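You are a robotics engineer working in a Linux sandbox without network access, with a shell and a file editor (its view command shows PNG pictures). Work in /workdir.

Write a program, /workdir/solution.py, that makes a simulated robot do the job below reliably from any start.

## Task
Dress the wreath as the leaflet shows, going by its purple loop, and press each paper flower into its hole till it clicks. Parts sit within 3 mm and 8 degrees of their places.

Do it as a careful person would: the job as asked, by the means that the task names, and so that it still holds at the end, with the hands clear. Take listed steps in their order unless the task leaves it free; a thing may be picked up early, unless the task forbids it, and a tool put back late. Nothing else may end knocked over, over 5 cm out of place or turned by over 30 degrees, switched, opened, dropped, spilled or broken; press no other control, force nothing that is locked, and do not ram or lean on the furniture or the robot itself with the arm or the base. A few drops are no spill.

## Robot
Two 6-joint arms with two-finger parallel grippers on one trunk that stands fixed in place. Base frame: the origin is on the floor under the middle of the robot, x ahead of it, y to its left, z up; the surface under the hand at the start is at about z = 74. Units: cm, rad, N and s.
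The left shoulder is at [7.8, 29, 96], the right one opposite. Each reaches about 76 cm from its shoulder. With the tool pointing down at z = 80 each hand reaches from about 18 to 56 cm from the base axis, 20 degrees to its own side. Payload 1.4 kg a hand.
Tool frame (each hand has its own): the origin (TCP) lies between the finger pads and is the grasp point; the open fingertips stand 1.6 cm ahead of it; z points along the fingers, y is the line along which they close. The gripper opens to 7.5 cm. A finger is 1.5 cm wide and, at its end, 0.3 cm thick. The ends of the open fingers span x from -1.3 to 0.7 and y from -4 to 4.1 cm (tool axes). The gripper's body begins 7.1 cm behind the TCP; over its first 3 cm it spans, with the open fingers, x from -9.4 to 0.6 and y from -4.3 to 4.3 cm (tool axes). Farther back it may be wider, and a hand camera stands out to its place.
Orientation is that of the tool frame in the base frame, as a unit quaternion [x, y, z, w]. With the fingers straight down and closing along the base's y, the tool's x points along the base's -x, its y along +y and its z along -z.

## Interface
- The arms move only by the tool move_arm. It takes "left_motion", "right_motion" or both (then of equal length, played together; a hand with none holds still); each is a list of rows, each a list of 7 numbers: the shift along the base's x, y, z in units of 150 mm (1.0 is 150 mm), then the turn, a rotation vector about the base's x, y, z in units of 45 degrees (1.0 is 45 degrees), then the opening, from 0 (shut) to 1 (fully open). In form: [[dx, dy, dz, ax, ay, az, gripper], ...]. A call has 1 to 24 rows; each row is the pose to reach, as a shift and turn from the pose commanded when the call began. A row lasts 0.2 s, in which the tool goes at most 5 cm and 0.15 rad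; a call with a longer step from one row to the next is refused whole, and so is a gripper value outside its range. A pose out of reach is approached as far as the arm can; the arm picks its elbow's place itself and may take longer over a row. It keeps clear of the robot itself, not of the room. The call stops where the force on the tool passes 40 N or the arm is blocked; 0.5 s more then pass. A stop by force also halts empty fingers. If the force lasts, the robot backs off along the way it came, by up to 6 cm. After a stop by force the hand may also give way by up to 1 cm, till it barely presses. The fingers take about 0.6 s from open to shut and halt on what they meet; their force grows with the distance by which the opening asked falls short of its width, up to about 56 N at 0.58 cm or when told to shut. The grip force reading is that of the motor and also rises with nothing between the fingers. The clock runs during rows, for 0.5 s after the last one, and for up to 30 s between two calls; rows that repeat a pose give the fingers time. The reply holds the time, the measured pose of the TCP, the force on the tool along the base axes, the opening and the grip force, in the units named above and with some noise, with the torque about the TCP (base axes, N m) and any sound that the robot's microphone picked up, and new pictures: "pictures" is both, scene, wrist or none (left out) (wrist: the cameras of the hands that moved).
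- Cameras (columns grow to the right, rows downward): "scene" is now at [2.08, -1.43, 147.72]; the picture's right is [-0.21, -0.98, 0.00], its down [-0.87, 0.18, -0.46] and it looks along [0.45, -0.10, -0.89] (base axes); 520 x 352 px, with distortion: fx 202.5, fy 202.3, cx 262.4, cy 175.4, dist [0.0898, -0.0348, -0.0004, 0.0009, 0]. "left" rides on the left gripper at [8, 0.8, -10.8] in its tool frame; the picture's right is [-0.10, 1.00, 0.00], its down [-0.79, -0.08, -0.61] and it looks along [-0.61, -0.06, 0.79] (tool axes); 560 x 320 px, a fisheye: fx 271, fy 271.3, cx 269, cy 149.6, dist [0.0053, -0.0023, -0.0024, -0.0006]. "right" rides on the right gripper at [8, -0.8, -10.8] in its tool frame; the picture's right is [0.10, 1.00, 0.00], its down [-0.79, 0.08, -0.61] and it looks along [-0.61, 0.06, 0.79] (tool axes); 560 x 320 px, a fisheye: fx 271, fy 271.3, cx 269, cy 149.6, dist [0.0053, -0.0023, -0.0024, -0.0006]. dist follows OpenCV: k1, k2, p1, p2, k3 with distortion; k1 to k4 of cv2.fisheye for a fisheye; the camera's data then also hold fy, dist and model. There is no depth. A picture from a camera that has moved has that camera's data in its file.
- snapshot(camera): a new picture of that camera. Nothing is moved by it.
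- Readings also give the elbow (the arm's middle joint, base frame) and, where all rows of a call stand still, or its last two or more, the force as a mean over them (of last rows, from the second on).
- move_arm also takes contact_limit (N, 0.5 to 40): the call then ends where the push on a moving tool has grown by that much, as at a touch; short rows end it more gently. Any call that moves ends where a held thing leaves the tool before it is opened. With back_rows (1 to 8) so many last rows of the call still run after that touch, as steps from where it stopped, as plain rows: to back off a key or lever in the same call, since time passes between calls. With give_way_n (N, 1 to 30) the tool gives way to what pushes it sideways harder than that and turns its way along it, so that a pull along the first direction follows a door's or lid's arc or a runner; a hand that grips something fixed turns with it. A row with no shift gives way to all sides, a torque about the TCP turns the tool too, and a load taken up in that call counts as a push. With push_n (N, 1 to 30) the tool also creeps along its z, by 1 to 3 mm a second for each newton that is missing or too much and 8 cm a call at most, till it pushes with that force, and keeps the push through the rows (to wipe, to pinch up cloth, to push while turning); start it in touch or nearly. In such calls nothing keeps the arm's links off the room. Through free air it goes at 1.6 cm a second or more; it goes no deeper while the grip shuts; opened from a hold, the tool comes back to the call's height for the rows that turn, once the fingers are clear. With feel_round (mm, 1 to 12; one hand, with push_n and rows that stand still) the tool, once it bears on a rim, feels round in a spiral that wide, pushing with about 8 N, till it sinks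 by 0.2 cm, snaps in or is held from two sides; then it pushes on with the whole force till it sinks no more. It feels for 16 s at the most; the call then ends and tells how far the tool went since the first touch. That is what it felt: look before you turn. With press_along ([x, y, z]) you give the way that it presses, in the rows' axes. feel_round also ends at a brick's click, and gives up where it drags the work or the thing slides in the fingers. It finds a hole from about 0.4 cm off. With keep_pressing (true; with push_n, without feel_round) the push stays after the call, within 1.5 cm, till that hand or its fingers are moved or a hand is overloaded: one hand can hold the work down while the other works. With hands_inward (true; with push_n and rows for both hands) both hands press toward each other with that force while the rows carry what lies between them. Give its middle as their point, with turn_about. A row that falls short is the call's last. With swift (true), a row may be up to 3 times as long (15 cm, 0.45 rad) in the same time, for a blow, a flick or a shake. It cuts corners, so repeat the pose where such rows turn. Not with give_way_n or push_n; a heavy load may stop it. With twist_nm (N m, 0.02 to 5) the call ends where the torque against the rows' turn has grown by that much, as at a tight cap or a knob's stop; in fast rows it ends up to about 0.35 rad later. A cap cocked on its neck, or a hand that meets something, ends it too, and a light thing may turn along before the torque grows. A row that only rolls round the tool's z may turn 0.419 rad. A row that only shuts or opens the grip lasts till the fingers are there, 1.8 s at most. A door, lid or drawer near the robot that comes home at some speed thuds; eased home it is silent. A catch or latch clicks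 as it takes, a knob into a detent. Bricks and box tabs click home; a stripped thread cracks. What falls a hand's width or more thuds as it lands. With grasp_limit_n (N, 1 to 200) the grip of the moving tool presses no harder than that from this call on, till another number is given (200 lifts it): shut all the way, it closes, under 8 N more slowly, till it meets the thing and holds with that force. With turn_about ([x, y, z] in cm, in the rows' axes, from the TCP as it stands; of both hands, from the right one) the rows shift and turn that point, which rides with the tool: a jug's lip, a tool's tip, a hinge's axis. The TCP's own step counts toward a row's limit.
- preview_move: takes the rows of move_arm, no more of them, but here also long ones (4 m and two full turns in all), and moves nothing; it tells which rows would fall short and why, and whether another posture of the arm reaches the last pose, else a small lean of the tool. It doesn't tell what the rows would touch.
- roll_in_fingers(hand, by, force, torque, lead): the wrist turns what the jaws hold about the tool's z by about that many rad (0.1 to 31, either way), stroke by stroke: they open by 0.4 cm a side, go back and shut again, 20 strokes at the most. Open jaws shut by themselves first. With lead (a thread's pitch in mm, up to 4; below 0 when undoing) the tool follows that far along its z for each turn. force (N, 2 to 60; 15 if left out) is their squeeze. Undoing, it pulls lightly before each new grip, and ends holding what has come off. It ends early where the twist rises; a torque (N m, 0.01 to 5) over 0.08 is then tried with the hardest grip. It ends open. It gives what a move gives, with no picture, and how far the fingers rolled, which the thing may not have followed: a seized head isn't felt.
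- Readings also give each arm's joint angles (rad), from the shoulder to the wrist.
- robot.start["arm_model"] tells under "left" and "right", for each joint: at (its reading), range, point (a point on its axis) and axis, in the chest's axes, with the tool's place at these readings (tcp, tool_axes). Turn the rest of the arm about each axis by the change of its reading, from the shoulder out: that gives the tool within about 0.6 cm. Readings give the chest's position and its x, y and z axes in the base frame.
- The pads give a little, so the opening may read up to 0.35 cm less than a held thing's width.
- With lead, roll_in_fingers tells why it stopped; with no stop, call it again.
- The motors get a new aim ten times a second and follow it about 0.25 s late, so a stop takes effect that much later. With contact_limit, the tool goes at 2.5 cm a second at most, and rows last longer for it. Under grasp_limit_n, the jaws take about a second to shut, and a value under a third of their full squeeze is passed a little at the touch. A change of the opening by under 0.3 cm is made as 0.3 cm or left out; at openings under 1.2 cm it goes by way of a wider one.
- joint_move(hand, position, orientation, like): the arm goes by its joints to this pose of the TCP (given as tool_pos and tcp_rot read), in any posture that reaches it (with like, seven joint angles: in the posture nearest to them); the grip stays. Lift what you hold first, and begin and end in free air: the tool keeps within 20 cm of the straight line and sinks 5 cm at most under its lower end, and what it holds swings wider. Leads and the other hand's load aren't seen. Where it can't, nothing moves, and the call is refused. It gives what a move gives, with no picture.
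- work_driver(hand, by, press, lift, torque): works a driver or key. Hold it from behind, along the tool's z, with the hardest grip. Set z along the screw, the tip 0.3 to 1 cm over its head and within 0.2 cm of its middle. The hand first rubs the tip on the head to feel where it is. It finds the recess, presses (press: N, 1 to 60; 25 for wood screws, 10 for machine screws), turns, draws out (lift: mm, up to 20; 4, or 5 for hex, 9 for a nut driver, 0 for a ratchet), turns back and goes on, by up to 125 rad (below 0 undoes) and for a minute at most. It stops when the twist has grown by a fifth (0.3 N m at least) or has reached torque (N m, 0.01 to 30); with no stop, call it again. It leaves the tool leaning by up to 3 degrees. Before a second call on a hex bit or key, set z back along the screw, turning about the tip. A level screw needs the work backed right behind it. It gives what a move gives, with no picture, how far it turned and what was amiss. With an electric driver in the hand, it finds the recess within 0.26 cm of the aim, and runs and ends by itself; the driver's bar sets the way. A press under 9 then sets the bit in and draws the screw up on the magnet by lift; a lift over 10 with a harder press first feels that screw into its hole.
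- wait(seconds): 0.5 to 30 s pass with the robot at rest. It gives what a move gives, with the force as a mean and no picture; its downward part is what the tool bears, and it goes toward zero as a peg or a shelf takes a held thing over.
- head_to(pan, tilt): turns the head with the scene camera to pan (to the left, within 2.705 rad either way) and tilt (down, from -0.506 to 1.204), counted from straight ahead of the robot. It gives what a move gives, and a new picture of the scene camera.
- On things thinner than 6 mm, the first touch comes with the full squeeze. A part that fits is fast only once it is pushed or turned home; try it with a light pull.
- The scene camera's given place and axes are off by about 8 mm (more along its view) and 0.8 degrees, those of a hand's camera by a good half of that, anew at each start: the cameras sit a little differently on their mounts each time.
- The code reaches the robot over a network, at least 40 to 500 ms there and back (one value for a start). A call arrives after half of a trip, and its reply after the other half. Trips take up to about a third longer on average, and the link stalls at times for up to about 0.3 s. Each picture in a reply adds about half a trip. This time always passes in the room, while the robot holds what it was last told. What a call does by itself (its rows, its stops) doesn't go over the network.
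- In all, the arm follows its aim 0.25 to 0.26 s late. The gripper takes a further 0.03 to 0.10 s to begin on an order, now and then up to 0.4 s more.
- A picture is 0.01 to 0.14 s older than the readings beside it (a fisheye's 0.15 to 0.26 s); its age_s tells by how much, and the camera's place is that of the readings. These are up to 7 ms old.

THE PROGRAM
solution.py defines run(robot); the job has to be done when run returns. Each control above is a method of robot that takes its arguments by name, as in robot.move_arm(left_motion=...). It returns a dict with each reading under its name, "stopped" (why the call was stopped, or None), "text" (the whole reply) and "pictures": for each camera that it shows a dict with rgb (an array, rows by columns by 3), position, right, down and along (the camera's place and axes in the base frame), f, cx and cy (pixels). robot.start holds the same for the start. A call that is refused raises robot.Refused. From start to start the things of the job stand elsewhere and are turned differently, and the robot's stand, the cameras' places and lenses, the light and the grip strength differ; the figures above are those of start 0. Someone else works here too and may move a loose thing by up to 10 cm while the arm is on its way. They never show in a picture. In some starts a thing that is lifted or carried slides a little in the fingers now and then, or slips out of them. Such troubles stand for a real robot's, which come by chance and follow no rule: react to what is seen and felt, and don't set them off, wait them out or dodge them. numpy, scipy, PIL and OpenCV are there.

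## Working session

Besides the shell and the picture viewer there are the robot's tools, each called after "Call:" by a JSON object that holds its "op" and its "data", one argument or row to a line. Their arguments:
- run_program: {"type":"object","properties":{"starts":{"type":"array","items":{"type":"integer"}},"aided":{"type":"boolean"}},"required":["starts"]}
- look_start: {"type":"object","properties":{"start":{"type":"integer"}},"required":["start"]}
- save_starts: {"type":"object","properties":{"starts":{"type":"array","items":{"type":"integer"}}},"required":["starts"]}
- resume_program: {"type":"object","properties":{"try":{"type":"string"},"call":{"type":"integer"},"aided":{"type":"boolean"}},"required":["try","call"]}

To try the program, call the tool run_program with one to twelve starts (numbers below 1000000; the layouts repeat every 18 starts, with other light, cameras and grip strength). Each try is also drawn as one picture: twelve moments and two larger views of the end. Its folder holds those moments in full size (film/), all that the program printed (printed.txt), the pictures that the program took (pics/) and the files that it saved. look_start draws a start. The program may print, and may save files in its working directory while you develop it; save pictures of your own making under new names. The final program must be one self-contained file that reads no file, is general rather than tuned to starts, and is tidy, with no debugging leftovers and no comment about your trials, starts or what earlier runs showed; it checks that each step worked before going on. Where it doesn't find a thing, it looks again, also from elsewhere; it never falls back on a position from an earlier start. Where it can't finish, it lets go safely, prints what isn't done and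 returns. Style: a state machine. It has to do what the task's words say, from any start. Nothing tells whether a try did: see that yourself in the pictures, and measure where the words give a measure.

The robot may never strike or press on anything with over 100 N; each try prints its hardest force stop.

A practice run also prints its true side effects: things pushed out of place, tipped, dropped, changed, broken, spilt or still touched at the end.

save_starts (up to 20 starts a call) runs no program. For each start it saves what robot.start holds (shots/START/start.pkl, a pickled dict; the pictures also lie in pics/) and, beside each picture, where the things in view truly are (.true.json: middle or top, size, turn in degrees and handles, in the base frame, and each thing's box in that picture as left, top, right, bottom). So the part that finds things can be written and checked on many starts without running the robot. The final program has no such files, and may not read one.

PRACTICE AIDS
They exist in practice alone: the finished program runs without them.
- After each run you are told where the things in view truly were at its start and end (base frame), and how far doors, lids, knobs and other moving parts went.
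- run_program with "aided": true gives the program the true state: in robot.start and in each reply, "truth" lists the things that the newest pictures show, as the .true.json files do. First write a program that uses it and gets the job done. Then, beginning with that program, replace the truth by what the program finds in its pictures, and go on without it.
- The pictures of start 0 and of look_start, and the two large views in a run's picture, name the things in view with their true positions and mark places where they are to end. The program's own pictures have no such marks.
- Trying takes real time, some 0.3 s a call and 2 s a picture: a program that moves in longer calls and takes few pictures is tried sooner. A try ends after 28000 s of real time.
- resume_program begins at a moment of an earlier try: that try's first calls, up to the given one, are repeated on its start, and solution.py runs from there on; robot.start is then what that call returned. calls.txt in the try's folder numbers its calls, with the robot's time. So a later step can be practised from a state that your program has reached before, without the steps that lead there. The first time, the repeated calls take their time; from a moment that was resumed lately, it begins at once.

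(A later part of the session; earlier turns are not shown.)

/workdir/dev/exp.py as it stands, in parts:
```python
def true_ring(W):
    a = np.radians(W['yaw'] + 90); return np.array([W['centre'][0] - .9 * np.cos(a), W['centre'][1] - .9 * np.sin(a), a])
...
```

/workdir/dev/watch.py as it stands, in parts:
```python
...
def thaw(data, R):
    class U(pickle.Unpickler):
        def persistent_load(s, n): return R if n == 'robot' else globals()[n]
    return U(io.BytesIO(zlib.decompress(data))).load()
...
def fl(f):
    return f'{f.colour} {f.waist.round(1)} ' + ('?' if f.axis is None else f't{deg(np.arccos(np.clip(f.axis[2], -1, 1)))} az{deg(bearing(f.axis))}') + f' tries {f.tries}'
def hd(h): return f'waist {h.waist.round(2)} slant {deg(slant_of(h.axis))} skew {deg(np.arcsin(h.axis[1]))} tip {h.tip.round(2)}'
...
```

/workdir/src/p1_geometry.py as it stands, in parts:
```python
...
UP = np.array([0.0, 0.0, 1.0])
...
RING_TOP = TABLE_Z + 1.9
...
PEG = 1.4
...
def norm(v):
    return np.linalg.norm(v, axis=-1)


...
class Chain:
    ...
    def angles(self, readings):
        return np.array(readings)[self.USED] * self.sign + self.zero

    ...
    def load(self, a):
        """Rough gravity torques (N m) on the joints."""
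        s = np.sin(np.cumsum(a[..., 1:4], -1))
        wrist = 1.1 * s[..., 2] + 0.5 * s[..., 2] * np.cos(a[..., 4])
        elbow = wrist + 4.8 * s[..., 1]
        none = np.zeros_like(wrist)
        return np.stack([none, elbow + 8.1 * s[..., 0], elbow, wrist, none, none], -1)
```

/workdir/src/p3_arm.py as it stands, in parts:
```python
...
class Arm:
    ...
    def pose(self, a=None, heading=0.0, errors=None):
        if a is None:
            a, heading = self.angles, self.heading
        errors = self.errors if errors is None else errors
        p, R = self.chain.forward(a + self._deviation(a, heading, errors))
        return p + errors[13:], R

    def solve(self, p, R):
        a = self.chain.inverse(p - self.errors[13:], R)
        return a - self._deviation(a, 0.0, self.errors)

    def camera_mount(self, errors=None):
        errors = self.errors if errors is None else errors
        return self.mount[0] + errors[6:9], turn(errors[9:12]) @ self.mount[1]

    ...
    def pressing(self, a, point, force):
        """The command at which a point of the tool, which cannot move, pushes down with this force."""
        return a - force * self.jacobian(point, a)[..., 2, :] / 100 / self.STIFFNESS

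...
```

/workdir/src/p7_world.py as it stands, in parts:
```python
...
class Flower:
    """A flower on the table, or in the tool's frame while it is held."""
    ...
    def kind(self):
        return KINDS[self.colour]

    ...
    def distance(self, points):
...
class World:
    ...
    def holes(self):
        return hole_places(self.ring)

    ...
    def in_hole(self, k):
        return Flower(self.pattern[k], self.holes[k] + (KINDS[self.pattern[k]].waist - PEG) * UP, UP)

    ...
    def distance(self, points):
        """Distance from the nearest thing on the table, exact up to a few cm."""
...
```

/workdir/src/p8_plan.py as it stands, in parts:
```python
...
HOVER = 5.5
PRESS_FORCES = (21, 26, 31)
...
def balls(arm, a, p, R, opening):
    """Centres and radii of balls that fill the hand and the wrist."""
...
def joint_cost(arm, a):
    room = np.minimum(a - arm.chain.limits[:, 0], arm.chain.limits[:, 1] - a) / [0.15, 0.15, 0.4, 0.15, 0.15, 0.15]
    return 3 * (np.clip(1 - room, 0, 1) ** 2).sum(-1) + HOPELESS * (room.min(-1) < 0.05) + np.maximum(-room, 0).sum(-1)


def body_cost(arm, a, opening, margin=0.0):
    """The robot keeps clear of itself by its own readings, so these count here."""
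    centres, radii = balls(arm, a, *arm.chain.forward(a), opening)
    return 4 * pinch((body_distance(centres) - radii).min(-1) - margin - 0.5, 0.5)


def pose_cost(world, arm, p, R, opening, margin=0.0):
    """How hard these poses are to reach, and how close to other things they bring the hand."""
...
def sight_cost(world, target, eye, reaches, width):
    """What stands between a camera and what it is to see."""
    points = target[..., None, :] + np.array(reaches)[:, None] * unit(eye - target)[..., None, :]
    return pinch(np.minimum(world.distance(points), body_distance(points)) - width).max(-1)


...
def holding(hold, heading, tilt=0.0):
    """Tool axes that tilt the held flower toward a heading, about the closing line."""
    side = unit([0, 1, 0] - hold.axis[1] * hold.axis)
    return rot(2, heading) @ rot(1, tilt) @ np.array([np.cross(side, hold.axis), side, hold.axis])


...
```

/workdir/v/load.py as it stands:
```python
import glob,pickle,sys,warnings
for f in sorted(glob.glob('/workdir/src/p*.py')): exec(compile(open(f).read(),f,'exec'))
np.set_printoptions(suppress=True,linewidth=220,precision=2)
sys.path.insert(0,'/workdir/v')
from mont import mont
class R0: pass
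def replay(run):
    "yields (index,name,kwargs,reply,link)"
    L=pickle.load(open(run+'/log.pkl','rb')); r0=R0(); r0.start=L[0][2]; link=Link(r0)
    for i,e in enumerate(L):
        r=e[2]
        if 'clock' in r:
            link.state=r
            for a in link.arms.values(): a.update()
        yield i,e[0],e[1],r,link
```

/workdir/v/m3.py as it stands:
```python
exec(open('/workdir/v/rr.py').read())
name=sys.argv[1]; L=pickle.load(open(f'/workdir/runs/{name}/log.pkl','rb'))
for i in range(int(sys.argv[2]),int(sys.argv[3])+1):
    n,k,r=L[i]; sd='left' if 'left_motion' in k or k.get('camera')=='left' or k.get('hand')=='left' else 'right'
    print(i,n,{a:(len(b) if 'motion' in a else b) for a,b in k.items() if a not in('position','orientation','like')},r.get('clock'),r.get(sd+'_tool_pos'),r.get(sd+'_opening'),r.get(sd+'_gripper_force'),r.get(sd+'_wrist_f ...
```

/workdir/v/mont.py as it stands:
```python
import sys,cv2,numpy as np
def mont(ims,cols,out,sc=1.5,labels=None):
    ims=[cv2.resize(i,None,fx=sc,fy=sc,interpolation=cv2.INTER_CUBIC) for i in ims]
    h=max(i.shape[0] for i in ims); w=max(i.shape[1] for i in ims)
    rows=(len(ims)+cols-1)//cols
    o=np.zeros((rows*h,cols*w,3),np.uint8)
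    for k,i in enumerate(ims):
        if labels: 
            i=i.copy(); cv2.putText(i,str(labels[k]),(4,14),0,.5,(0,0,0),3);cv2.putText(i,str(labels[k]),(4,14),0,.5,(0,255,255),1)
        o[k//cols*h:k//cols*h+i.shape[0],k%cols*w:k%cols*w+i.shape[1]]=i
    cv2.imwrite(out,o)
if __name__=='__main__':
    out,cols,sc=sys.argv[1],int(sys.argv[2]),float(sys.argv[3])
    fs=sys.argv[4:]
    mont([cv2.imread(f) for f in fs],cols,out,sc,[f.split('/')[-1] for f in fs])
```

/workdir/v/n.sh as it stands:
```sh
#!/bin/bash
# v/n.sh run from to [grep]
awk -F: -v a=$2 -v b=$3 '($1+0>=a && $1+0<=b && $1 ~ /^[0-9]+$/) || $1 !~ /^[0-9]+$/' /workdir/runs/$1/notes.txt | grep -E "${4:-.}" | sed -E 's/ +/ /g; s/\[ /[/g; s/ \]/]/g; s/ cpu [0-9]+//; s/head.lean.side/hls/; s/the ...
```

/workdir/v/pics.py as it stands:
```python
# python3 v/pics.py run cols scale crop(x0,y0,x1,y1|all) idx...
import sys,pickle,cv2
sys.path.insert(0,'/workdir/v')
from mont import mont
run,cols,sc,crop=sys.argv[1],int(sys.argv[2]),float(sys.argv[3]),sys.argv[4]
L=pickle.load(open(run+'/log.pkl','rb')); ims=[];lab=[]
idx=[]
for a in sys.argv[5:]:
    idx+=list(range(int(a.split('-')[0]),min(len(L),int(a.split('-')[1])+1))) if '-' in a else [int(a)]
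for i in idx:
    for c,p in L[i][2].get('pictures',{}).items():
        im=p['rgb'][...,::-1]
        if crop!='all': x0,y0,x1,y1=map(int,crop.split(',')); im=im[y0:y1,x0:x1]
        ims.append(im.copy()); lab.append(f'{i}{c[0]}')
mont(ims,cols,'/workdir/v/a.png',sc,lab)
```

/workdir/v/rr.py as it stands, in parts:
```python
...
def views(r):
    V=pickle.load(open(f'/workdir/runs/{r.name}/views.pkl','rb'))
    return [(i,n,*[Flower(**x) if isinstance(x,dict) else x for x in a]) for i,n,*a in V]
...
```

View /workdir/v/b.png

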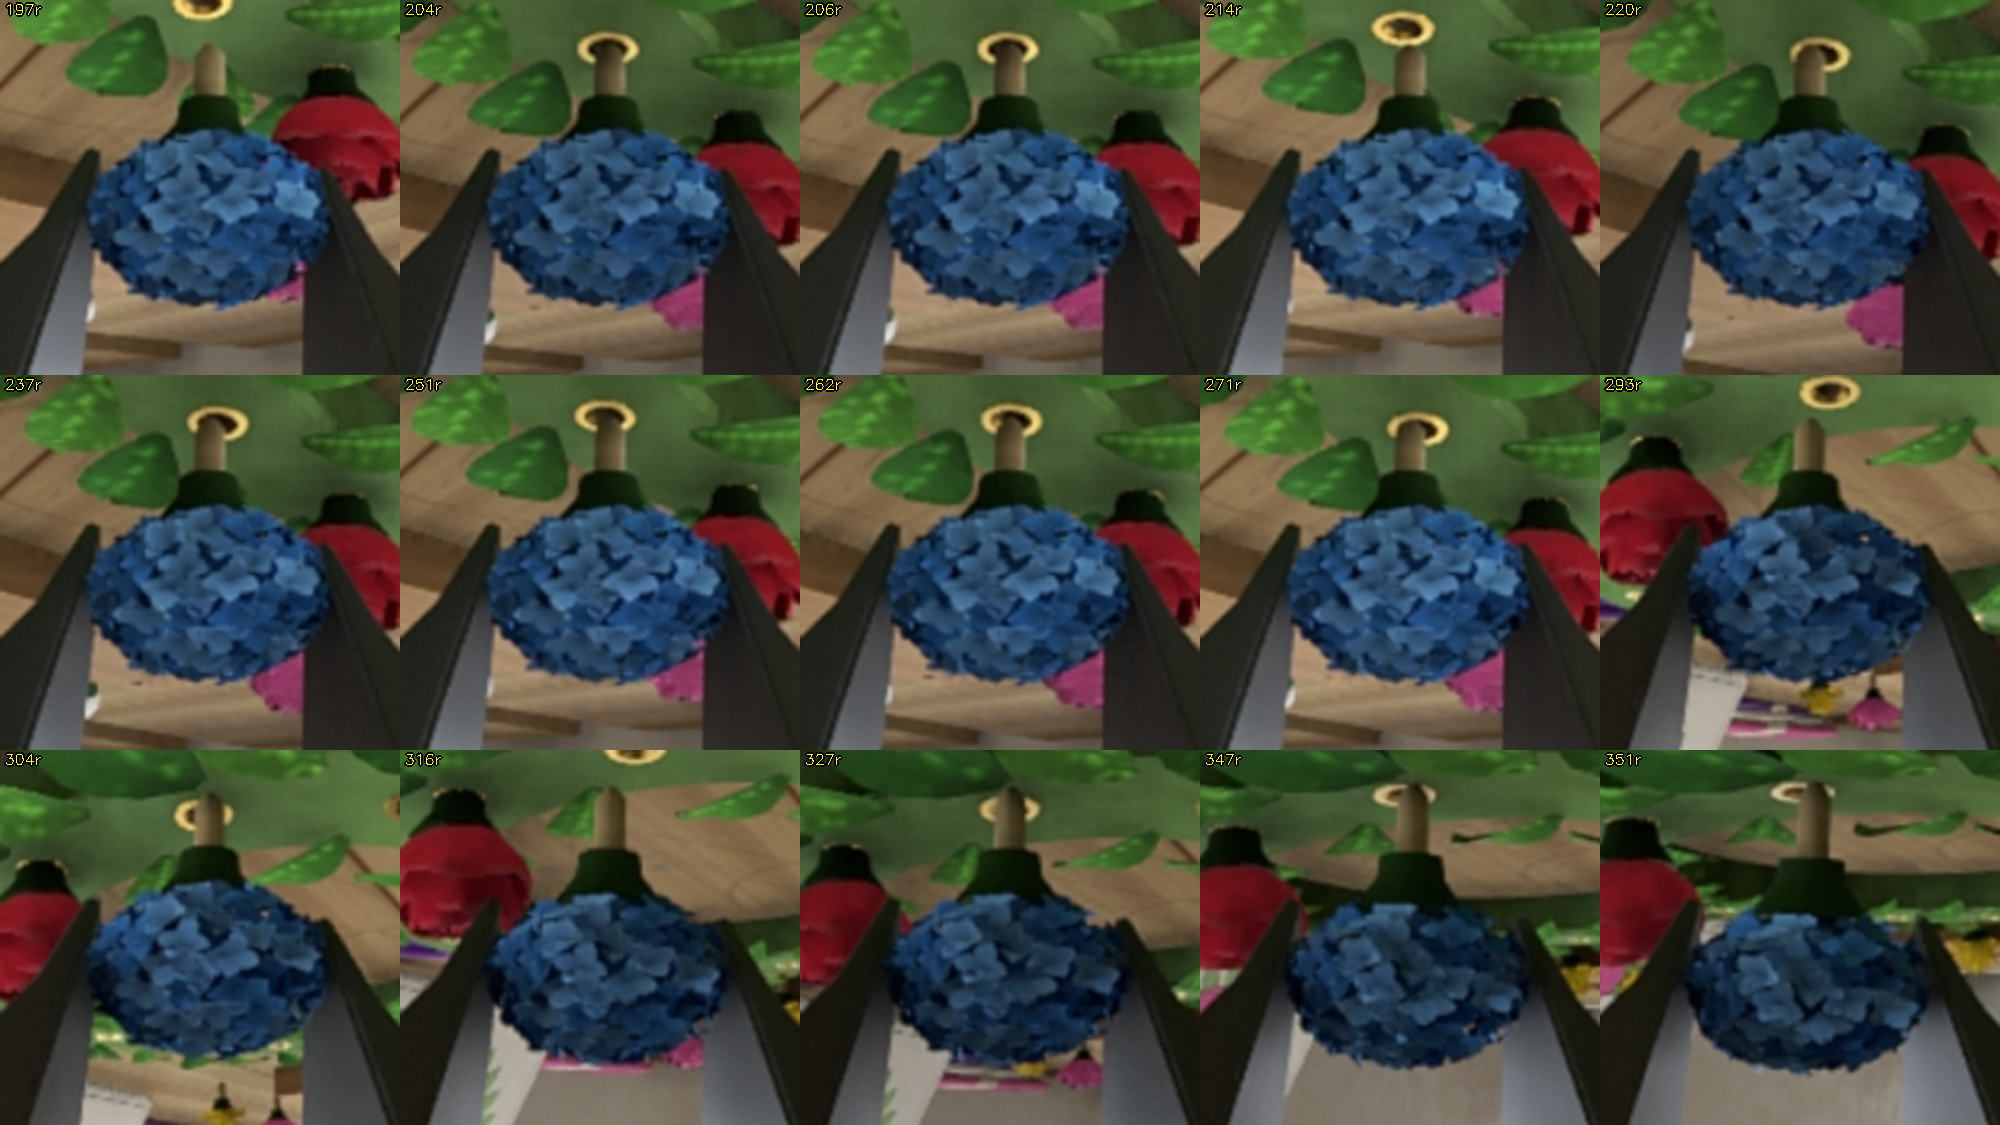

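View /workdir/v/a.png

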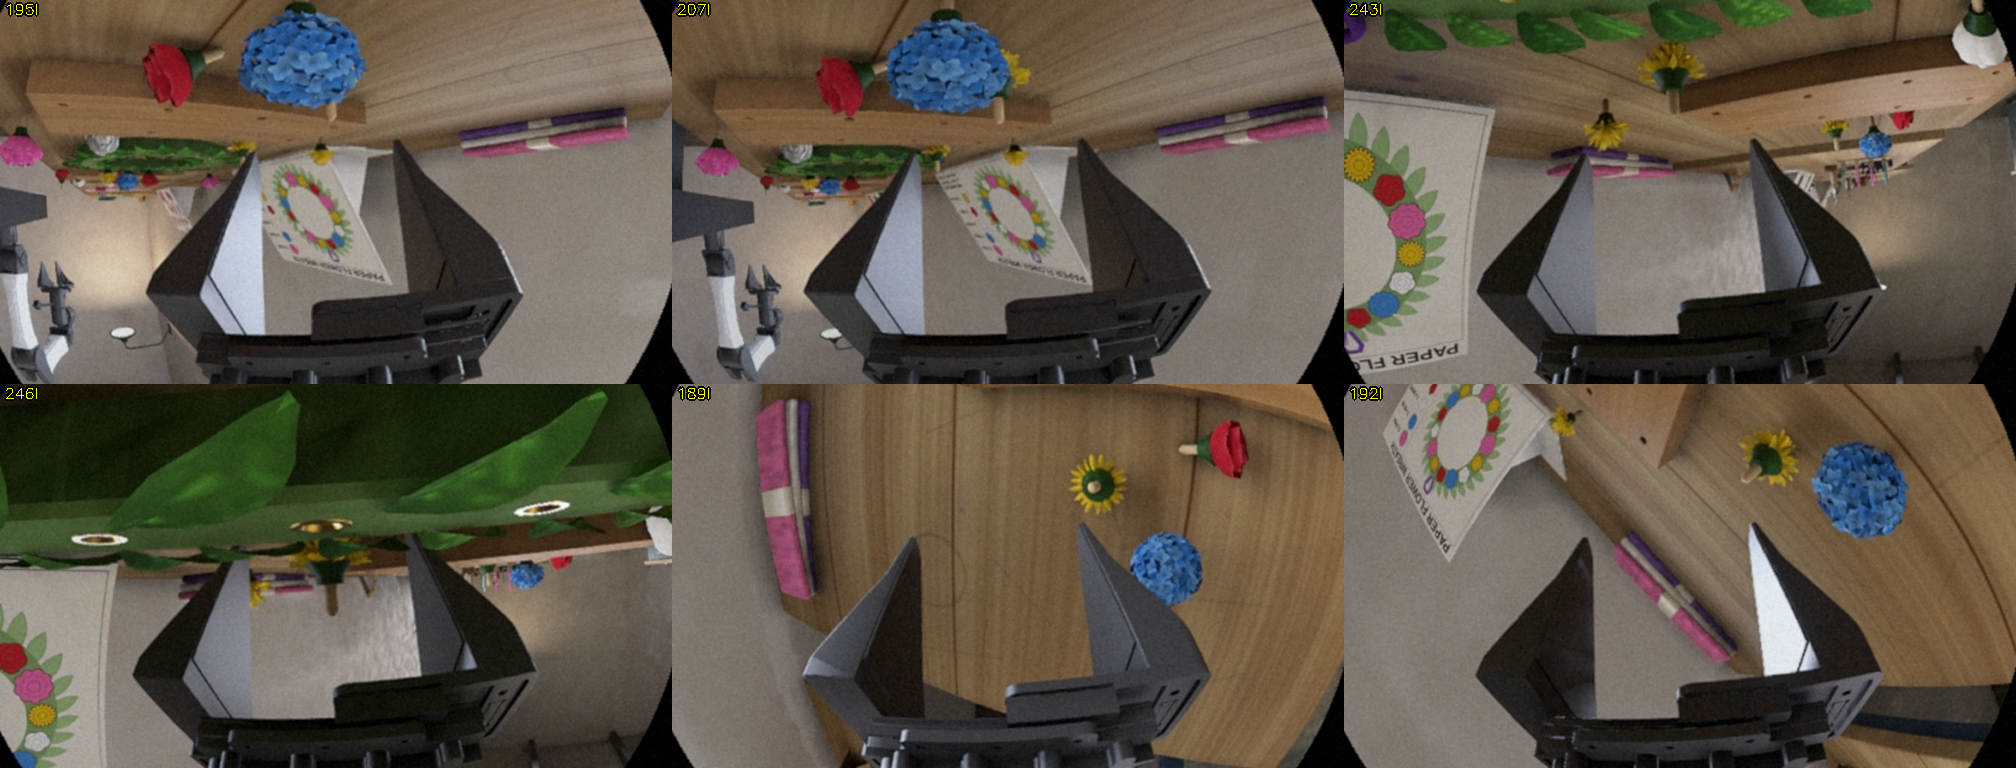

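```bash
cd /workdir; cat > v/h2.py <<'E'
exec(open('/workdir/v/rr.py').read())
name,i=sys.argv[1],int(sys.argv[2])
fr=pickle.load(open(f'/workdir/runs/{name}/frozen.pkl','rb')); j=thaw([f for f in fr if f[0]<=i][-1][2],None)
world,arm,hold,k=j.world,j.arm,j.hold,j.hole
print(arm.side,hd(hold),'hole',k,world.holes[k],'seated',world.seated,'ring',world.ring,'fails',len(arm.failures),[fl(f) for f in world.flowers if norm(f.waist-world.holes[k])<16])
print({a.side:c.round(1) for a,c in j.outlook.items()})
headings = np.radians(np.arange(0, 360, 8))
hole, R = world.holes[k], holding(hold, headings)
p, opening = hole - PEG * UP - R @ hold.tip, hold.kind.width + 0.8
above = arm.solve(p + (HOVER + PEG) * UP, R); home = arm.solve(p, R); sight = arm.camera_mount()[0] - hold.tip
c,r=balls(arm,home,p,R,np.full(len(p),opening)); g=world.distance(c)-r
T=np.c_[np.degrees(headings),pose_cost(world, arm, p, R, opening),joint_cost(arm,home),body_cost(arm, arm.pressing(home, hold.tip, PRESS_FORCES[1]), opening),0.5 * joint_cost(arm, above) + 0.2 * (above[:, 4] ** 2 + above[:, 5] ** 2) + 10 * np.maximum(1 - home[:, 2], 0) ** 2,1.2 * sight_cost(world, hole, hole + R @ sight, [3, 4, 5, 6.5], 0.7),g.min(1),g.argmin(1),np.degrees(home)]
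print('head pose joint body above sight gap ball q')
for t in T:
    if t[1]<25: print(t.round(1))
E
python3 v/h2.py 022_start36 195;  W=200 v/n.sh 022_start36 640 700 | grep -vE "ghost|seated|grasp|fit t|hold waist|stray|CARRY|APPROACH|land"
```

```text
right waist [0.02 0.   0.43] slant 37 skew 3 tip [ 2.2  -0.2   3.28] hole 4 [ 34.52 -23.08  75.9 ] seated {3} ring [ 37.72 -12.76   0.01] fails 3 []
{'left': array([46.7, 17.4,  1.8,  0.7,  1.2,  3. ,  8.6]), 'right': array([ 3.4,  2.9,  3.3,  3. ,  3.1,  4.8, 10.1])}
head pose joint body above sight gap ball q
[  0.    0.5   0.1 109.9   0.    0.1   0.7  18.   13.7   8.8 142.2  -7.9   3.4  14. ]
[  8.    0.4   0.1 110.    0.    0.1   0.7  18.   11.3   8.8 142.3  -8.5  -2.9   5.7]
[ 16.    0.3   0.1 107.6   0.    0.1   0.7  18.    8.9   9.1 141.8  -7.7  -9.2  -2.6]
[ 24.    0.3   0.   92.1   0.    0.1   0.7  18.    6.6   9.5 140.7  -5.5 -15.3 -11. ]
[ 32.    0.4   0.   70.8   0.1   0.1   0.6  21.    4.6  10.3 138.9  -2.1 -21.  -19.6]
[ 40.    0.9   0.   43.9   0.1   0.1   0.2  21.    2.8  11.3 136.5   2.5 -26.1 -28.5]
[ 48.    2.4   0.   11.4   0.1   0.1  -0.2  21.    1.3  12.7 133.6   8.2 -30.5 -37.8]
[ 56.    4.6   0.    0.1   0.2   0.1  -0.5  21.    0.2  14.4 130.1  14.8 -34.2 -47.5]
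[ 64.    6.5   0.    0.    0.3   0.1  -0.7  21.   -0.6  16.4 126.3  22.1 -36.9 -57.5]
[ 72.    8.1   0.    0.    0.4   0.1  -0.7  21.   -1.1  18.8 122.   29.9 -38.8 -67.7]
[ 80.    9.3   0.    0.    0.5   0.1  -0.6  21.   -1.3  21.4 117.6  37.9 -39.7 -77.8]
[ 88.    9.8   0.    0.    0.6   0.1  -0.7  22.   -1.2  24.2 113.2  45.7 -39.8 -87.8]
[ 96.    9.1   0.    0.    0.7   0.1  -0.8  22.   -0.8  27.  108.7  53.2 -39.  -97.3]
[ 104.     7.     0.     0.     0.8    0.1   -0.7   22.    -0.3   29.8  104.5   60.   -37.6 -106.4]
[ 112.     6.     1.2    0.     1.5    0.1   -0.5   22.     0.5   32.3  100.5   66.2  -35.6 -114.8]
[ 120.    22.6   19.5    0.    10.8    0.1   -0.3   25.     1.4   34.7   96.7   71.7  -33.1 -122.6]
[ 128.    22.    20.4    0.    11.3    0.4   -0.1   25.     2.5   36.9   93.4   76.5  -30.3 -129.9]
[ 136.    21.9   21.2    0.    11.8    1.8    0.2   25.     3.6   38.8   90.4   80.6  -27.1 -136.6]
[ 144.    22.3   21.9    0.    12.5    5.3    0.5   25.     4.9   40.5   87.8   84.1  -23.7 -142.9]
[ 152.    22.8   22.6    0.    13.5    8.6    0.7   18.     6.3   41.9   85.6   86.9  -20.1 -148.9]
[ 160.    23.5   23.3    0.    14.5   10.2    0.7   18.     7.7   42.9   83.9   89.1  -16.4 -154.5]
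[ 168.    24.1   23.9    0.    15.1   10.8    0.7   18.     9.2   43.8   82.6   90.7  -12.6 -160. ]
[ 176.    24.7   24.5    0.    15.5   10.6    0.7   18.    10.7   44.3   81.7   91.8   -8.7 -165.2]
[280.    7.7   0.1   0.    0.9   0.1  -0.6   3.   25.7  25.9 110.7  52.8  34.2 110.9]
[288.    5.8   0.    0.    0.7   0.1  -0.5   3.   25.9  23.  115.1  45.2  35.  101.1]
[296.    4.3   0.    0.    0.6   0.1  -0.3   3.   25.7  20.2 119.6  37.3  35.   90.8]
[304.    3.    0.    0.3   0.5   0.1  -0.    3.   25.3  17.6 124.   29.2  34.   80.4]
[312.    2.5   0.   19.2   0.4   0.1   0.3   3.   24.6  15.2 128.1  21.3  32.1  69.9]
[320.    1.7   0.   51.1   0.3   0.1   0.7  18.   23.5  13.2 131.9  13.8  29.2  59.6]
[328.    0.9   0.   77.1   0.2   0.1   0.7  18.   22.1  11.6 135.1   7.2  25.4  49.7]
[336.    0.4   0.   97.    0.1   0.1   0.7  18.   20.4  10.4 137.8   1.6  20.8  40.3]
[344.    0.4   0.  105.2   0.1   0.1   0.7  18.   18.4   9.6 139.9  -2.9  15.5  31.2]
[352.    0.5   0.1 108.2   0.    0.1   0.7  18.   16.1   9.1 141.4  -6.1   9.6  22.5]
640: pressed 26.0 lever [-8.6 -3.1 0.1] o 4.59 true z -1.3] t1
642: pressed 31.0 lever [-8.6 -3.1 0.1] o 4.59 true z -1.3] t1
644: threaded True [0.17 0.03 -1.17] tilt 2 waist [0.05 0. 0.74] slant 35 skew 0 tip [2.07 -0.01 3.6] true z -1.3] t1
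648: pressed 21.0 lever [-8.5 -3. 0.1] o 4.59 true z -1.3] t1
650: pressed 26.0 lever [-8.5 -3. 0.1] o 4.59 true z -1.3] t1
652: pressed 31.0 lever [-8.5 -3. 0.1] o 4.59 true z -1.3] t1
655: SURVEY clock 1190.9 right pink [34.8 -1.7 78.] t0 az0 tries 1.25 hole 10
658: PLAN clock 1196.5 right pink [34.8 -1.7 78.] t0 az0 tries 1.25 hole 10
658: INSPECT clock 1196.5 right pink [34.8 -1.7 78.] t0 az0 tries 1.25 hole 10
664: locate True 2 pink [34.5 -1.5 78.2] t0 az0 tries 1.5 centre [34.5 -1.5 77.2] truth peony [34.2, -1.5, 77.1] t0
664: PLAN clock 1211.8 right pink [34.5 -1.5 78.2] t0 az0 tries 1.5 hole 10
664: TAKE clock 1211.8 right pink [34.5 -1.5 78.2] t0 az0 tries 1.5 hole 10
667: locate True 3 pink [34.5 -1.3 78.2] t0 az0 tries 1.5 centre [34.5 -1.3 77.2] truth peony [34.2, -1.5, 77.1] t0
670: locate True 4 pink [34.8 -1. 78.1] t0 az180 tries 1.5 centre [34.8 -1. 77.1] truth peony [34.2, -1.5, 77.1] t0
670: lastlook True kin [-0.19 -0.08 0.07] seen [-0.32 0.04 0.28] waist [-0.66 -0.08 0.89] clear 1.0 elbow 1.92
673: locate True 4 pink [34.8 -1.1 78.1] t0 az0 tries 1.5 centre [34.8 -1.1 77.1] truth peony [34.2, -1.5, 77.1] t0
673: lastlook True kin [0.02 0.01 -0.02] seen [0.07 -0.03 0.04] waist [-0.06 -0.06 0.55] clear 1.0 elbow 1.9
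676: insertion 10 4.32 heading 72 neighbours True True
679: peg [-1.8 -1.5 1. -3.] 0.38 None None] t1
680: THREAD clock 1244.9 right pink [34.8 -1.1 78.1] t0 az0 tries 1.5 hole 10
682: peg [-1.3 -2.5 1. -3.] 0.57 waist [0.58 0.07 0.79] slant 33 skew 4 tip [2.49 -0.2 3.71] tilt 2] t0
682: eyelet [0.4 1.04 0.] 0.73
689: contact out spot [-0.37 0.1] believed [-0.17 0.07 -0.36] level -0.09 true z 0.0] t2
691: contact out spot [-0.34 0.1] believed [-0.09 -0. -0.33] level -0.09 true z 0.0] t2
693: contact out spot [0.15 0.04] believed [0.37 -0.06 -0.41] level -0.09 true z 0.0] t4
696: peg [2.2 -5.3 1.5 -3.] 0.62 waist [0.65 0.06 0.82] slant 39 skew 3 tip [2.86 -0.13 3.53] tilt 6] t7
696: eyelet [0.04 -0.08 0.] 0.97
698: peg [0.5 -0.3 0. 0.] 0.58 waist [0.64 0.05 0.82] slant 40 skew 2 tip [2.88 -0.1 3.51] tilt 1] t2
698: eyelet [0.12 0.08 0.] 0.93
```

```bash
cd /workdir; W=200 v/n.sh 022_start36 590 655 | grep -vE "ghost|seated|fit t|stray|CARRY|APPROACH|land"; W=200 v/n.sh 022_start36 700 850 | grep -E "insertion|pressed|THREAD|LAY|threaded|!!"; python3 v/m3.py 022_start36 622 652 | cut -c1-200; python3 v/pics.py runs/022_start36 4 1.6 130,20,430,220 614-652
```

```text
591: SURVEY clock 1078.9 left red [33.2 19.1 78.4] t0 az-180 tries 0.25 hole 9
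594: INSPECT clock 1085.2 right pink [33. -55.8 76.8] ? tries 0 hole 10
600: locate True 2 pink [32. -55.7 77.7] t0 az0 tries 0.25 centre [32. -55.7 76.7] truth peony [32.5, -55.5, 76.5] t0
600: PLAN clock 1098.0 right pink [32. -55.7 77.7] t0 az0 tries 0.25 hole 10
600: grasp left cost 84.72 hls [-86, 60, 14] [6.96 0.09 0.74] slant 60 skew 14 gap -2.07 44
600: grasp right cost 3.35 hls [-17, 32, 0] [7.5 -0.01 0.45] slant 32 skew 0 gap 1.45 21
600: TAKE clock 1098.0 right pink [32. -55.7 77.7] t0 az0 tries 0.25 hole 10
603: locate True 3 pink [32. -55.6 77.7] t0 az0 tries 0.25 centre [32. -55.6 76.7] truth peony [32.5, -55.5, 76.5] t0
603: grasp right cost 3.35 hls [-27, 32, 0] [7.5 0.01 0.43] slant 32 skew 0 gap 1.45 3
606: locate True 4 pink [32. -55.7 77.7] t0 az180 tries 0.25 centre [32. -55.7 76.7] truth peony [32.5, -55.5, 76.5] t0
606: lastlook True kin [-0.02 0.2 0.14] seen [-0.09 -0.08 0.02] waist [-0.26 0.13 0.59] clear 1.0 elbow 2.05
609: hold waist [-0.26 0. 0.59] slant 32 skew 0 tip [1.59 -0.01 3.57] -> waist [0.02 0.04 0.74] slant 33 skew 2 tip [1.92 -0.07 3.68] o 4.48 tilt 2 [30.8 -55.3 83.7] truth peony [30.9, -55.1, 83.8] t1
609: insertion 10 3.12 heading 68 neighbours True True
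612: peg [-1.6 -4.3 0. -1.] 0.26 None None] t1
612: hold waist [0.02 0.04 0.74] slant 33 skew 2 tip [1.92 -0.07 3.68] -> waist [0.02 0. 0.71] slant 33 skew 0 tip [1.92 -0.01 3.65] o 4.48 tilt 2 [34.7 -1.8 83.7] truth peony [34.5, -2.3, 83.8] t1
613: THREAD clock 1128.8 right pink [32. -55.7 77.7] t0 az180 tries 0.25 hole 10
615: peg [-2.1 0.7 0. -1.] 0.58 waist [0.07 0.05 0.73] slant 30 skew 3 tip [1.83 -0.11 3.76] tilt 3] t1
615: eyelet [0.2 1. 0.] 0.79
620: contact out spot [-0.36 -0.] believed [0.02 -0.08 -0.4] level -0.07 true z -0.3] t2
622: contact out spot [-0.75 -0.] believed [0.02 -0.07 -0.72] level -0.07 true z -0.6] t2
624: contact IN spot [-0.94 -0.02] believed [0.4 -0.33 -0.99] level -0.07 true z -0.8] t3
625: PRESS clock 1146.1 right pink [32. -55.7 77.7] t0 az180 tries 0.25 hole 10
626: threaded True [0.36 0.35 -0.94] tilt 4 waist [0.03 0. 0.71] slant 31 skew 1 tip [1.82 -0.04 3.72] true z -0.8] t3
628: pressed 21.0 lever [-8.8 -3.3 0.2] o 4.55 true z -1.0] t5
630: pressed 26.0 lever [-8.7 -3.3 0.2] o 4.55 true z -1.2] t5
632: pressed 31.0 lever [-8.7 -3.3 0.2] o 4.55 true z -1.2] t5
634: threaded True [0.37 0.26 -1.11] tilt 4 waist [0.02 -0. 0.69] slant 31 skew 0 tip [1.82 -0.03 3.69] true z -1.2] t5
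638: pressed 21.0 lever [-8.6 -3.1 0.1] o 4.59 true z -1.3] t1
640: pressed 26.0 lever [-8.6 -3.1 0.1] o 4.59 true z -1.3] t1
642: pressed 31.0 lever [-8.6 -3.1 0.1] o 4.59 true z -1.3] t1
644: threaded True [0.17 0.03 -1.17] tilt 2 waist [0.05 0. 0.74] slant 35 skew 0 tip [2.07 -0.01 3.6] true z -1.3] t1
648: pressed 21.0 lever [-8.5 -3. 0.1] o 4.59 true z -1.3] t1
650: pressed 26.0 lever [-8.5 -3. 0.1] o 4.59 true z -1.3] t1
652: pressed 31.0 lever [-8.5 -3. 0.1] o 4.59 true z -1.3] t1
655: SURVEY clock 1190.9 right pink [34.8 -1.7 78.] t0 az0 tries 1.25 hole 10
771: insertion 10 8.61 heading 72 neighbours True True
775: THREAD clock 1379.4 right pink [34.8 -1.1 78.1] t0 az0 tries 1.5 hole 10
779: insertion 10 11.31 heading 128 neighbours True True
783: THREAD clock 1391.7 right pink [34.8 -1.1 78.1] t0 az0 tries 1.5 hole 10
787: insertion 10 10.7 heading 116 neighbours True True
787: LAY_DOWN clock 1397.4 right pink [34.8 -1.1 78.1] t0 az0 tries 1.5 hole 10
832: insertion 10 3.91 heading 76 neighbours True True
836: THREAD clock 1531.2 right pink [48.4 -33.3 77.6] t0 az-180 tries 0.25 hole 10
622 snapshot {'camera': 'right'} None None None None None ['taken']
623 move_arm {'right_motion': 6} 1144.3 [34.93, -1.0, 79.0] 4.55 20.2 [-2.7, -2.1, 9.8] []
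624 snapshot {'camera': 'right'} None None None None None ['taken']
625 move_arm {'right_motion': 4} 1146.1 [34.91, -0.95, 79.01] 4.55 20.7 [-3.0, -2.7, 9.8] []
626 snapshot {'camera': 'right'} None None None None None ['taken']
627 move_arm {'right_motion': 10} 1149.2 [34.83, -1.07, 78.78] 4.55 20.2 [-2.8, -1.9, 6.4] []
628 snapshot {'camera': 'right'} None None None None None ['taken']
629 move_arm {'right_motion': 10} 1152.1 [34.85, -1.16, 78.61] 4.55 20.3 [-2.1, -1.5, 7.8] []
630 snapshot {'camera': 'right'} None None None None None ['taken']
631 move_arm {'right_motion': 11} 1155.2 [34.89, -1.2, 78.61] 4.55 20.3 [-1.2, 0.4, 6.9] []
632 snapshot {'camera': 'right'} None None None None None ['taken']
633 move_arm {'right_motion': 2} 1156.6 [34.93, -1.07, 78.74] 4.55 20.2 [0.4, 0.9, 1.5] []
634 snapshot {'camera': 'right'} None None None None None ['taken']
635 move_arm {'right_motion': 5} 1158.7 [34.71, -0.93, 78.79] 5.63 0.0 [-0.2, 1.0, 0.8] []
636 move_arm {'right_motion': 7, 'grasp_limit_n': 20} 1161.4 [34.79, -1.03, 78.78] 4.59 16.9 [-0.9, 1.2, -0.3] []
637 move_arm {'right_motion': 10} 1164.0 [34.77, -1.12, 78.65] 4.59 16.6 [-1.8, -1.3, 6.1] []
638 snapshot {'camera': 'right'} None None None None None ['taken']
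639 move_arm {'right_motion': 10} 1167.0 [34.78, -1.15, 78.64] 4.59 16.9 [-3.2, 0.0, 8.0] []
640 snapshot {'camera': 'right'} None None None None None ['taken']
641 move_arm {'right_motion': 11} 1170.1 [34.78, -1.14, 78.63] 4.59 17.0 [-2.6, -0.6, 8.5] []
642 snapshot {'camera': 'right'} None None None None None ['taken']
643 move_arm {'right_motion': 2} 1171.4 [34.8, -1.01, 78.75] 4.59 16.4 [-2.2, -1.1, 1.4] []
644 snapshot {'camera': 'right'} None None None None None ['taken']
645 move_arm {'right_motion': 5} 1173.8 [34.58, -0.88, 78.8] 5.69 0.0 [-2.8, -1.8, 0.8] []
646 move_arm {'right_motion': 7, 'grasp_limit_n': 20} 1176.7 [34.67, -1.0, 78.78] 4.59 17.0 [-2.8, -1.3, 0.2] []
647 move_arm {'right_motion': 10} 1179.5 [34.56, -1.02, 78.67] 4.59 16.5 [-0.3, 0.2, 6.5] []
648 snapshot {'camera': 'right'} None None None None None ['taken']
649 move_arm {'right_motion': 10} 1182.5 [34.57, -1.04, 78.64] 4.59 16.5 [-2.7, -2.3, 8.1] []
650 snapshot {'camera': 'right'} None None None None None ['taken']
651 move_arm {'right_motion': 11} 1185.8 [34.6, -1.07, 78.65] 4.59 16.8 [0.5, 0.6, 7.4] []
652 snapshot {'camera': 'right'} None None None None None ['taken']
```

View /workdir/v/a.png

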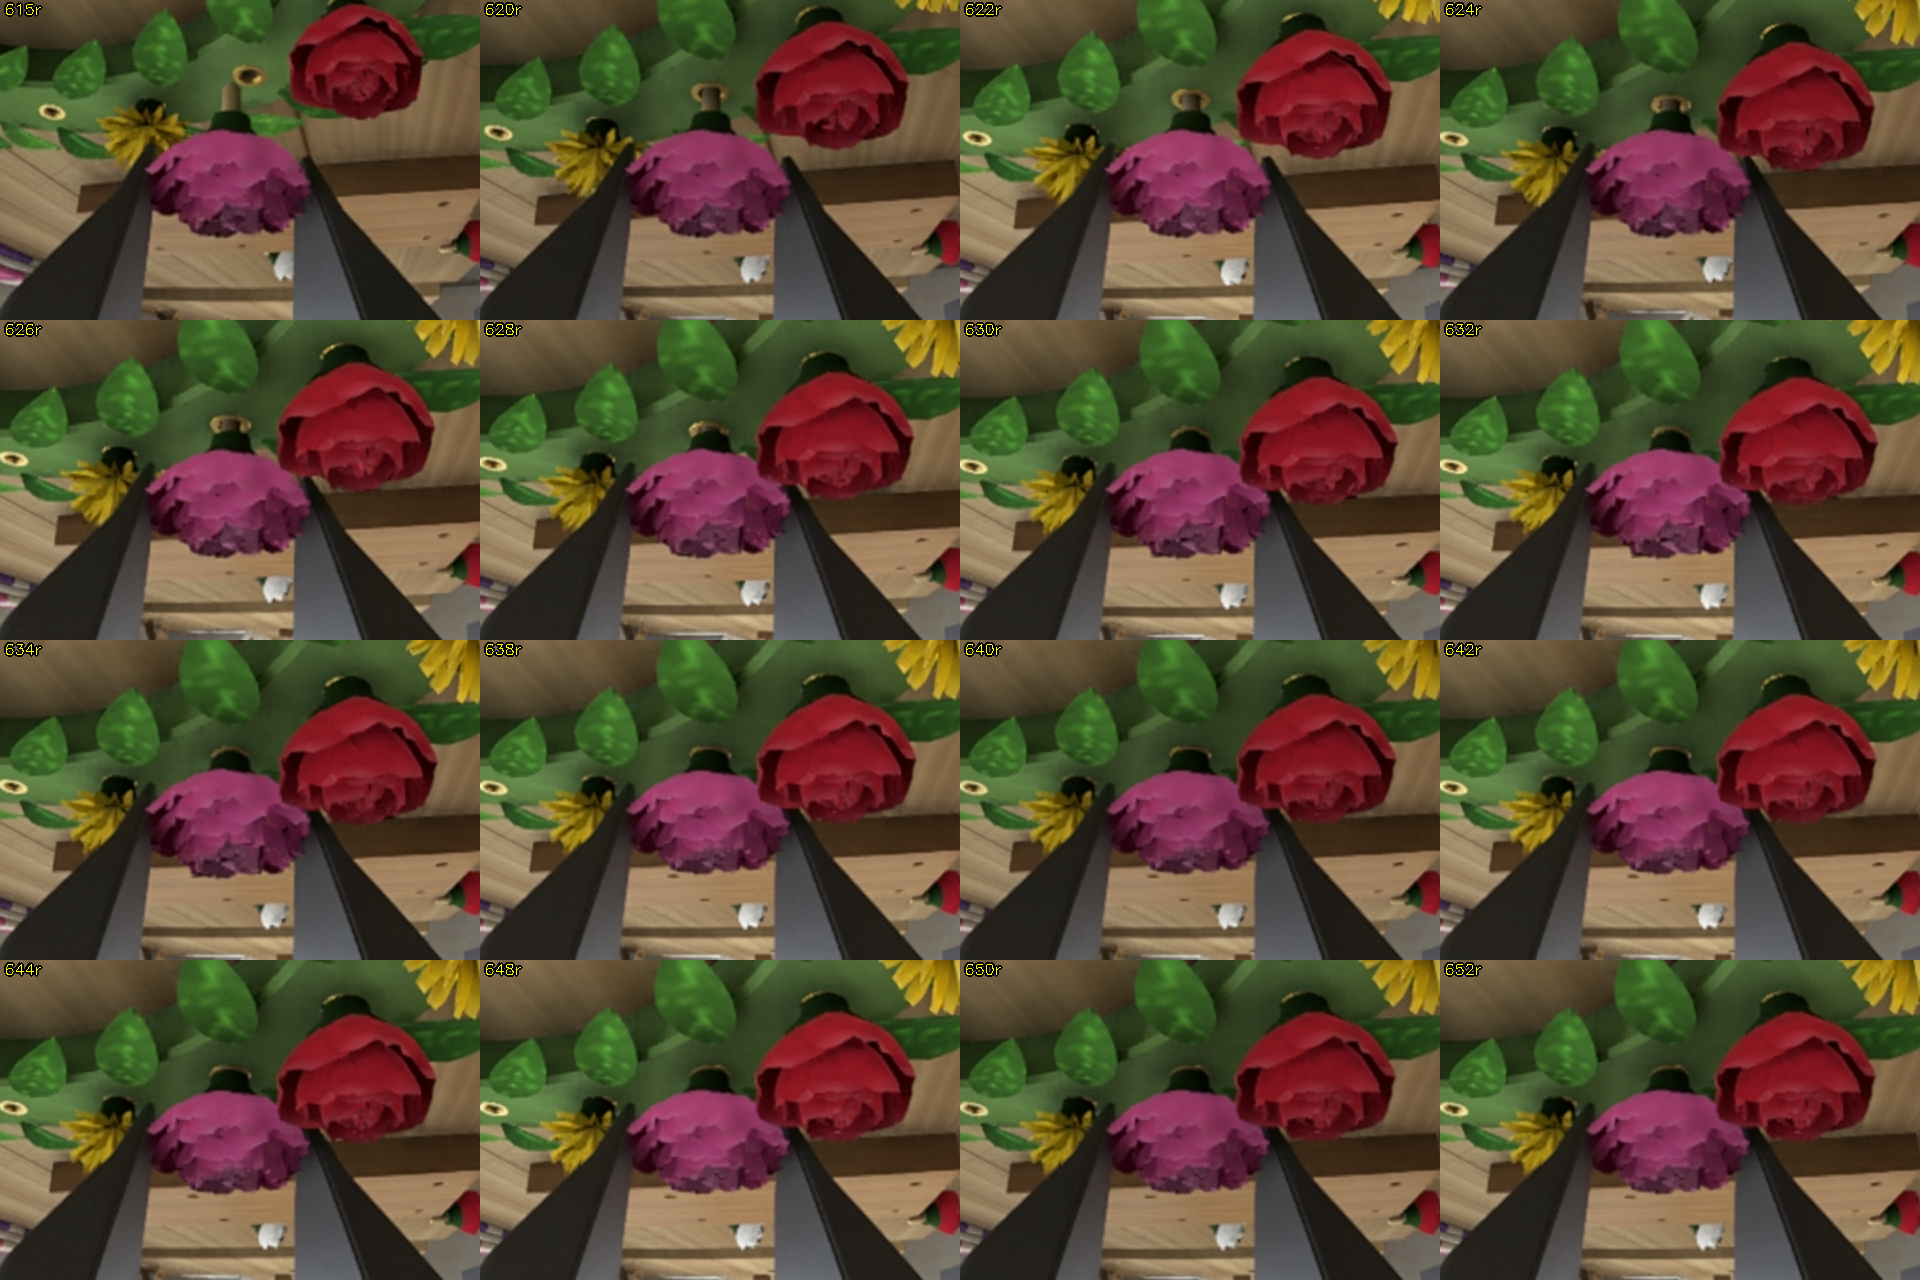

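```bash
cd /workdir; cat > v/h3.py <<'E'
exec(open('/workdir/v/rr.py').read())
import glob
rows=[]
for d in sorted(glob.glob('/workdir/runs/022_*')):
    name=d.split('/')[-1]; L=pickle.load(open(d+'/log.pkl','rb')); fr=pickle.load(open(d+'/frozen.pkl','rb'))
    V=[(i,n,*[Flower(**x) if isinstance(x,dict) else x for x in a]) for i,n,*a in pickle.load(open(d+'/views.pkl','rb'))]
    N=open(d+'/notes.txt').read().split('\n')
    for q,(i0,st,data) in enumerate(fr):
        if st!='thread': continue
        e=q+1
        if e<len(fr) and fr[e][1]=='press': e+=1
        i1=fr[e][0] if e<len(fr) else len(L)
        j=thaw(data,None); arm=j.arm; sd=arm.side
        C=[v for v in V if i0<v[0]<=i1 and v[1]=='contact']
        if not C: continue
        i,_,hold,mouth=C[0]; r=[L[x][2] for x in range(i,0,-1) if 'clock' in L[x][2]][0]
        a=arm.chain.angles(r[sd+'_joint angles']); p,M=arm.pose(a); o=r[sd+'_opening']
        W=[t for t in L[i][2]['truth'] if 'leafy' in t['name']]
        w=j.world; w.flowers=[]
        if W: w.ring=true_ring(W[0])
        h=w.holes[j.hole]; out=[]
        for z in (0,-.7,-1.4):
            P=h+z*UP-M@hold.tip; c,rad=balls(arm,a,P,M,o); best=(9,)
            for k in w.seated:
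                f=w.in_hole(k); g=(f.distance(c)-rad)[:36]
                if g.min()<best[0]: b=g.argmin(); best=(g.min().round(2),int(b%18),f.colour[0],norm((c[b]-f.waist)[:2]).round(2),(c[b][2]-RING_TOP).round(2))
            out.append(best)
        ev=[l for l in N if l[:1].isdigit() and i0<int(l.split(':')[0])<=i1]
        strokes=sum('eyelet' in l for l in ev); pr=[l.split()[2] for l in ev if 'pressed' in l]
        rows.append((min(b[0] for b in out),name[-2:],i,hold.colour,j.hole,'looks',strokes,'presses',len(pr),[' '.join(map(str,b)) for b in out]))
rows.sort()
for r in rows[:32]: print(*r)
print([ (r[0],r[1],r[2],r[6],r[8]) for r in rows[32:] if r[6]>2 or r[8]>1])
E
python3 v/h3.py 2>&1 | sed 's/np.float64//g' | cut -c1-1500
```

```text
-0.43 49 255 yellow 8 looks 2 presses 4 ['0.21 4 r 2.21 3.09', '-0.04 4 r 2.21 2.39', '-0.43 7 r 1.59 3.08']
-0.38 39 658 white 6 looks 2 presses 7 ['0.59 4 y 2.5 3.03', '0.24 7 y 1.68 3.48', '-0.38 7 y 1.68 2.78']
-0.37 50 558 white 6 looks 1 presses 2 ['0.46 4 y 2.23 3.15', '0.07 4 y 2.23 2.45', '-0.37 7 y 1.35 2.94']
-0.25 40 728 pink 7 looks 2 presses 4 ['0.72 4 y 2.66 3.03', '0.3 1 w 2.22 2.97', '-0.25 7 y 1.85 2.8']
-0.21 36 899 pink 7 looks 2 presses 1 ['0.7 2 y 2.37 3.24', '0.23 4 y 1.95 3.09', '-0.21 4 y 1.95 2.39']
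-0.14 36 293 blue 4 looks 7 presses 0 ['0.16 1 r 2.11 2.88', '0.01 1 r 2.11 2.18', '-0.14 3 r 2.04 2.33']
-0.14 50 395 pink 10 looks 2 presses 1 ['0.69 0 y 2.56 2.84', '0.29 2 y 2.24 2.76', '-0.14 4 y 1.87 2.66']
-0.11 36 689 pink 10 looks 7 presses 0 ['0.61 1 y 1.99 3.34', '0.1 1 y 1.99 2.64', '-0.11 1 y 1.99 1.94']
-0.08 41 576 pink 7 looks 2 presses 1 ['0.71 2 y 2.51 3.11', '0.28 4 y 2.13 3.0', '-0.08 4 y 2.13 2.3']
-0.08 41 685 white 2 looks 2 presses 4 ['0.84 4 r 2.72 3.46', '0.51 7 r 1.9 3.98', '-0.08 7 r 1.9 3.28']
-0.04 43 419 pink 7 looks 2 presses 1 ['0.57 2 y 2.56 2.76', '0.14 4 y 2.21 2.66', '-0.04 4 y 2.21 1.96']
-0.02 39 1247 yellow 8 looks 5 presses 0 ['0.63 9 p 2.96 3.99', '0.22 9 p 2.96 3.29', '-0.02 10 p 2.76 3.37']
0.07 39 1221 yellow 8 looks 4 presses 0 ['0.74 4 r 2.85 3.03', '0.53 7 r 2.31 3.74', '0.07 7 r 2.31 3.04']
0.07 40 371 red 9 looks 4 presses 1 ['1.09 2 y 2.55 3.62', '0.57 4 y 2.1 3.4', '0.07 4 y 2.1 2.7']
0.1 36 204 blue 4 looks 7 presses 0 ['0.43 1 r 2.24 3.17', '0.15 1 r 2.24 2.47', '0.1 3 r 2.23 2.63']
0.1 49 690 white 6 looks 1 presses 1 ['0.84 2 y 2.7 3.06', '0.4 4 y 2.32 2.95', '0.1 4 y 2.32 2.25']
0.1 53 1188 white 12 looks 2 presses 1 ['0.76 1 y 2.66 2.81', '0.5 4 b 2.61 3.98', '0.1 4 b 2.61 3.28']
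0.15 39 913 white 12 looks 1 presses 1 ['1.03 4 y 2.97 3.11', '0.68 7 y 2.23 3.69', '0.15 7 y 2.23 2.99']
0.16 38 487 pink 7 looks 1 presses 1 ['0.72 2 w 2.74 3.03', '0.32 4 w 2.41 2.95', '0.16 4 w 2.41 2.25']
0.18 37 769 blue 4 looks 1 presses 1 ['0.85 2 r 2.77 3.27', '0.44 4 r 2.42 3.17', '0.18 4 r 2.42 2.47']
0.18 40 632 pink 1 looks 1 presses 2 ['0.43 1 w 2.44 2.79', '0.33 3 w 2.36 2.94', '0.18 3 w 2.36 2.24']
0.18 41 921 white 12 looks 2 presses 1 ['0.96 4 y 2.41 3.66', '0.47 4 y 2.41 2.96', '0.18 4 y 2.41 2.26']
0.18 49 469 red 3 looks 1 presses 1 ['0.77 2 b 3.11 3.63', '0.37 4 b 2.78 3.54', '0.18 4 b 2.78 2.84']
0.19 36 843 pink 10 looks 2 presses 1 ['0.72 1 y 2.54 2.93', '0.36 4 r 2.48 2.92', '0.19 7 r 1.93 3.6']
0.2 36 620 pink 10 looks 1 presses 9 ['0.63 1 y 2.37 3.03', '0.31 1 y 2.37 2.33', '0.2 3 y 2.29 2.49']
0.25 37 615 blue 13 looks 1 presses 1 ['0.91 4 w 2.49 3.82', '0.47 4 w 2.49 3.12', '0.25 4 w 2.49 2.42']
0.27 36 993 white 6 looks 1 presses 1 ['1.01 2 y 2.88 3.09', '0.55 4 y 2.5 2.98', '0.27 4 y 2.5 2.28']
0.28 53 902 white 6 looks 1 presses 1 ['1.1 2 y 2.81 3.35', '0.66 4 y 2.42 3.24', '0.28 4 y 2.42 2.54']
0.29 38 586 pink 10 looks 1 presses 1 ['0.92 4 r 2.69 3.63', '0.56 4 r 2.69 2.93', '0.29 7 r 2.07 3.62']
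0.29 40 501 blue 4 looks 1 presses 1 ['1.09 2 y 2.76 3.39', '0.69 4 y 2.41 3.3', '0.29 4 y 2.41 2.6']
0.33 43 501 pink 10 looks 2 presses 4 ['1.28 0 r 3.04 3.49', '0.82 2 r 2.67 3.36', '0.33 4 r 2.28 3.2']
0.35 43 989 blue 4 looks 1 presses 5 ['1.03 4 y 2.6 3.57', '0.59 4 y 2.6 2.87', '0.35 7 y 1.88 3.51']
[((0.64), '39', 1107, 7, 0), ((0.65), '39', 464, 1, 5), ((0.78), '53', 214, 4, 0), ((0.85), '39', 992, 4, 1), ((0.96), '43', 644, 1, 4), ((0.99), '49', 416, 1, 2), ((1.05), '53', 362, 3, 1), ((1.11), '36', 441, 1, 2), ((1.41), '41', 754, 3, 1), ((1.66), '39', 517, 2, 2), ((1.96), '53', 646, 2, 2), ((7.91), '49', 572, 3, 1), ((7.95), '49', 368, 1, 2), ((8.9), '38', 300, 3, 1), (9, '36', 95, 1, 4), (9, '43', 212, 1, 4), (9, '49', 119, 3, 2), (9, '53', 461, 1, 2)]
```

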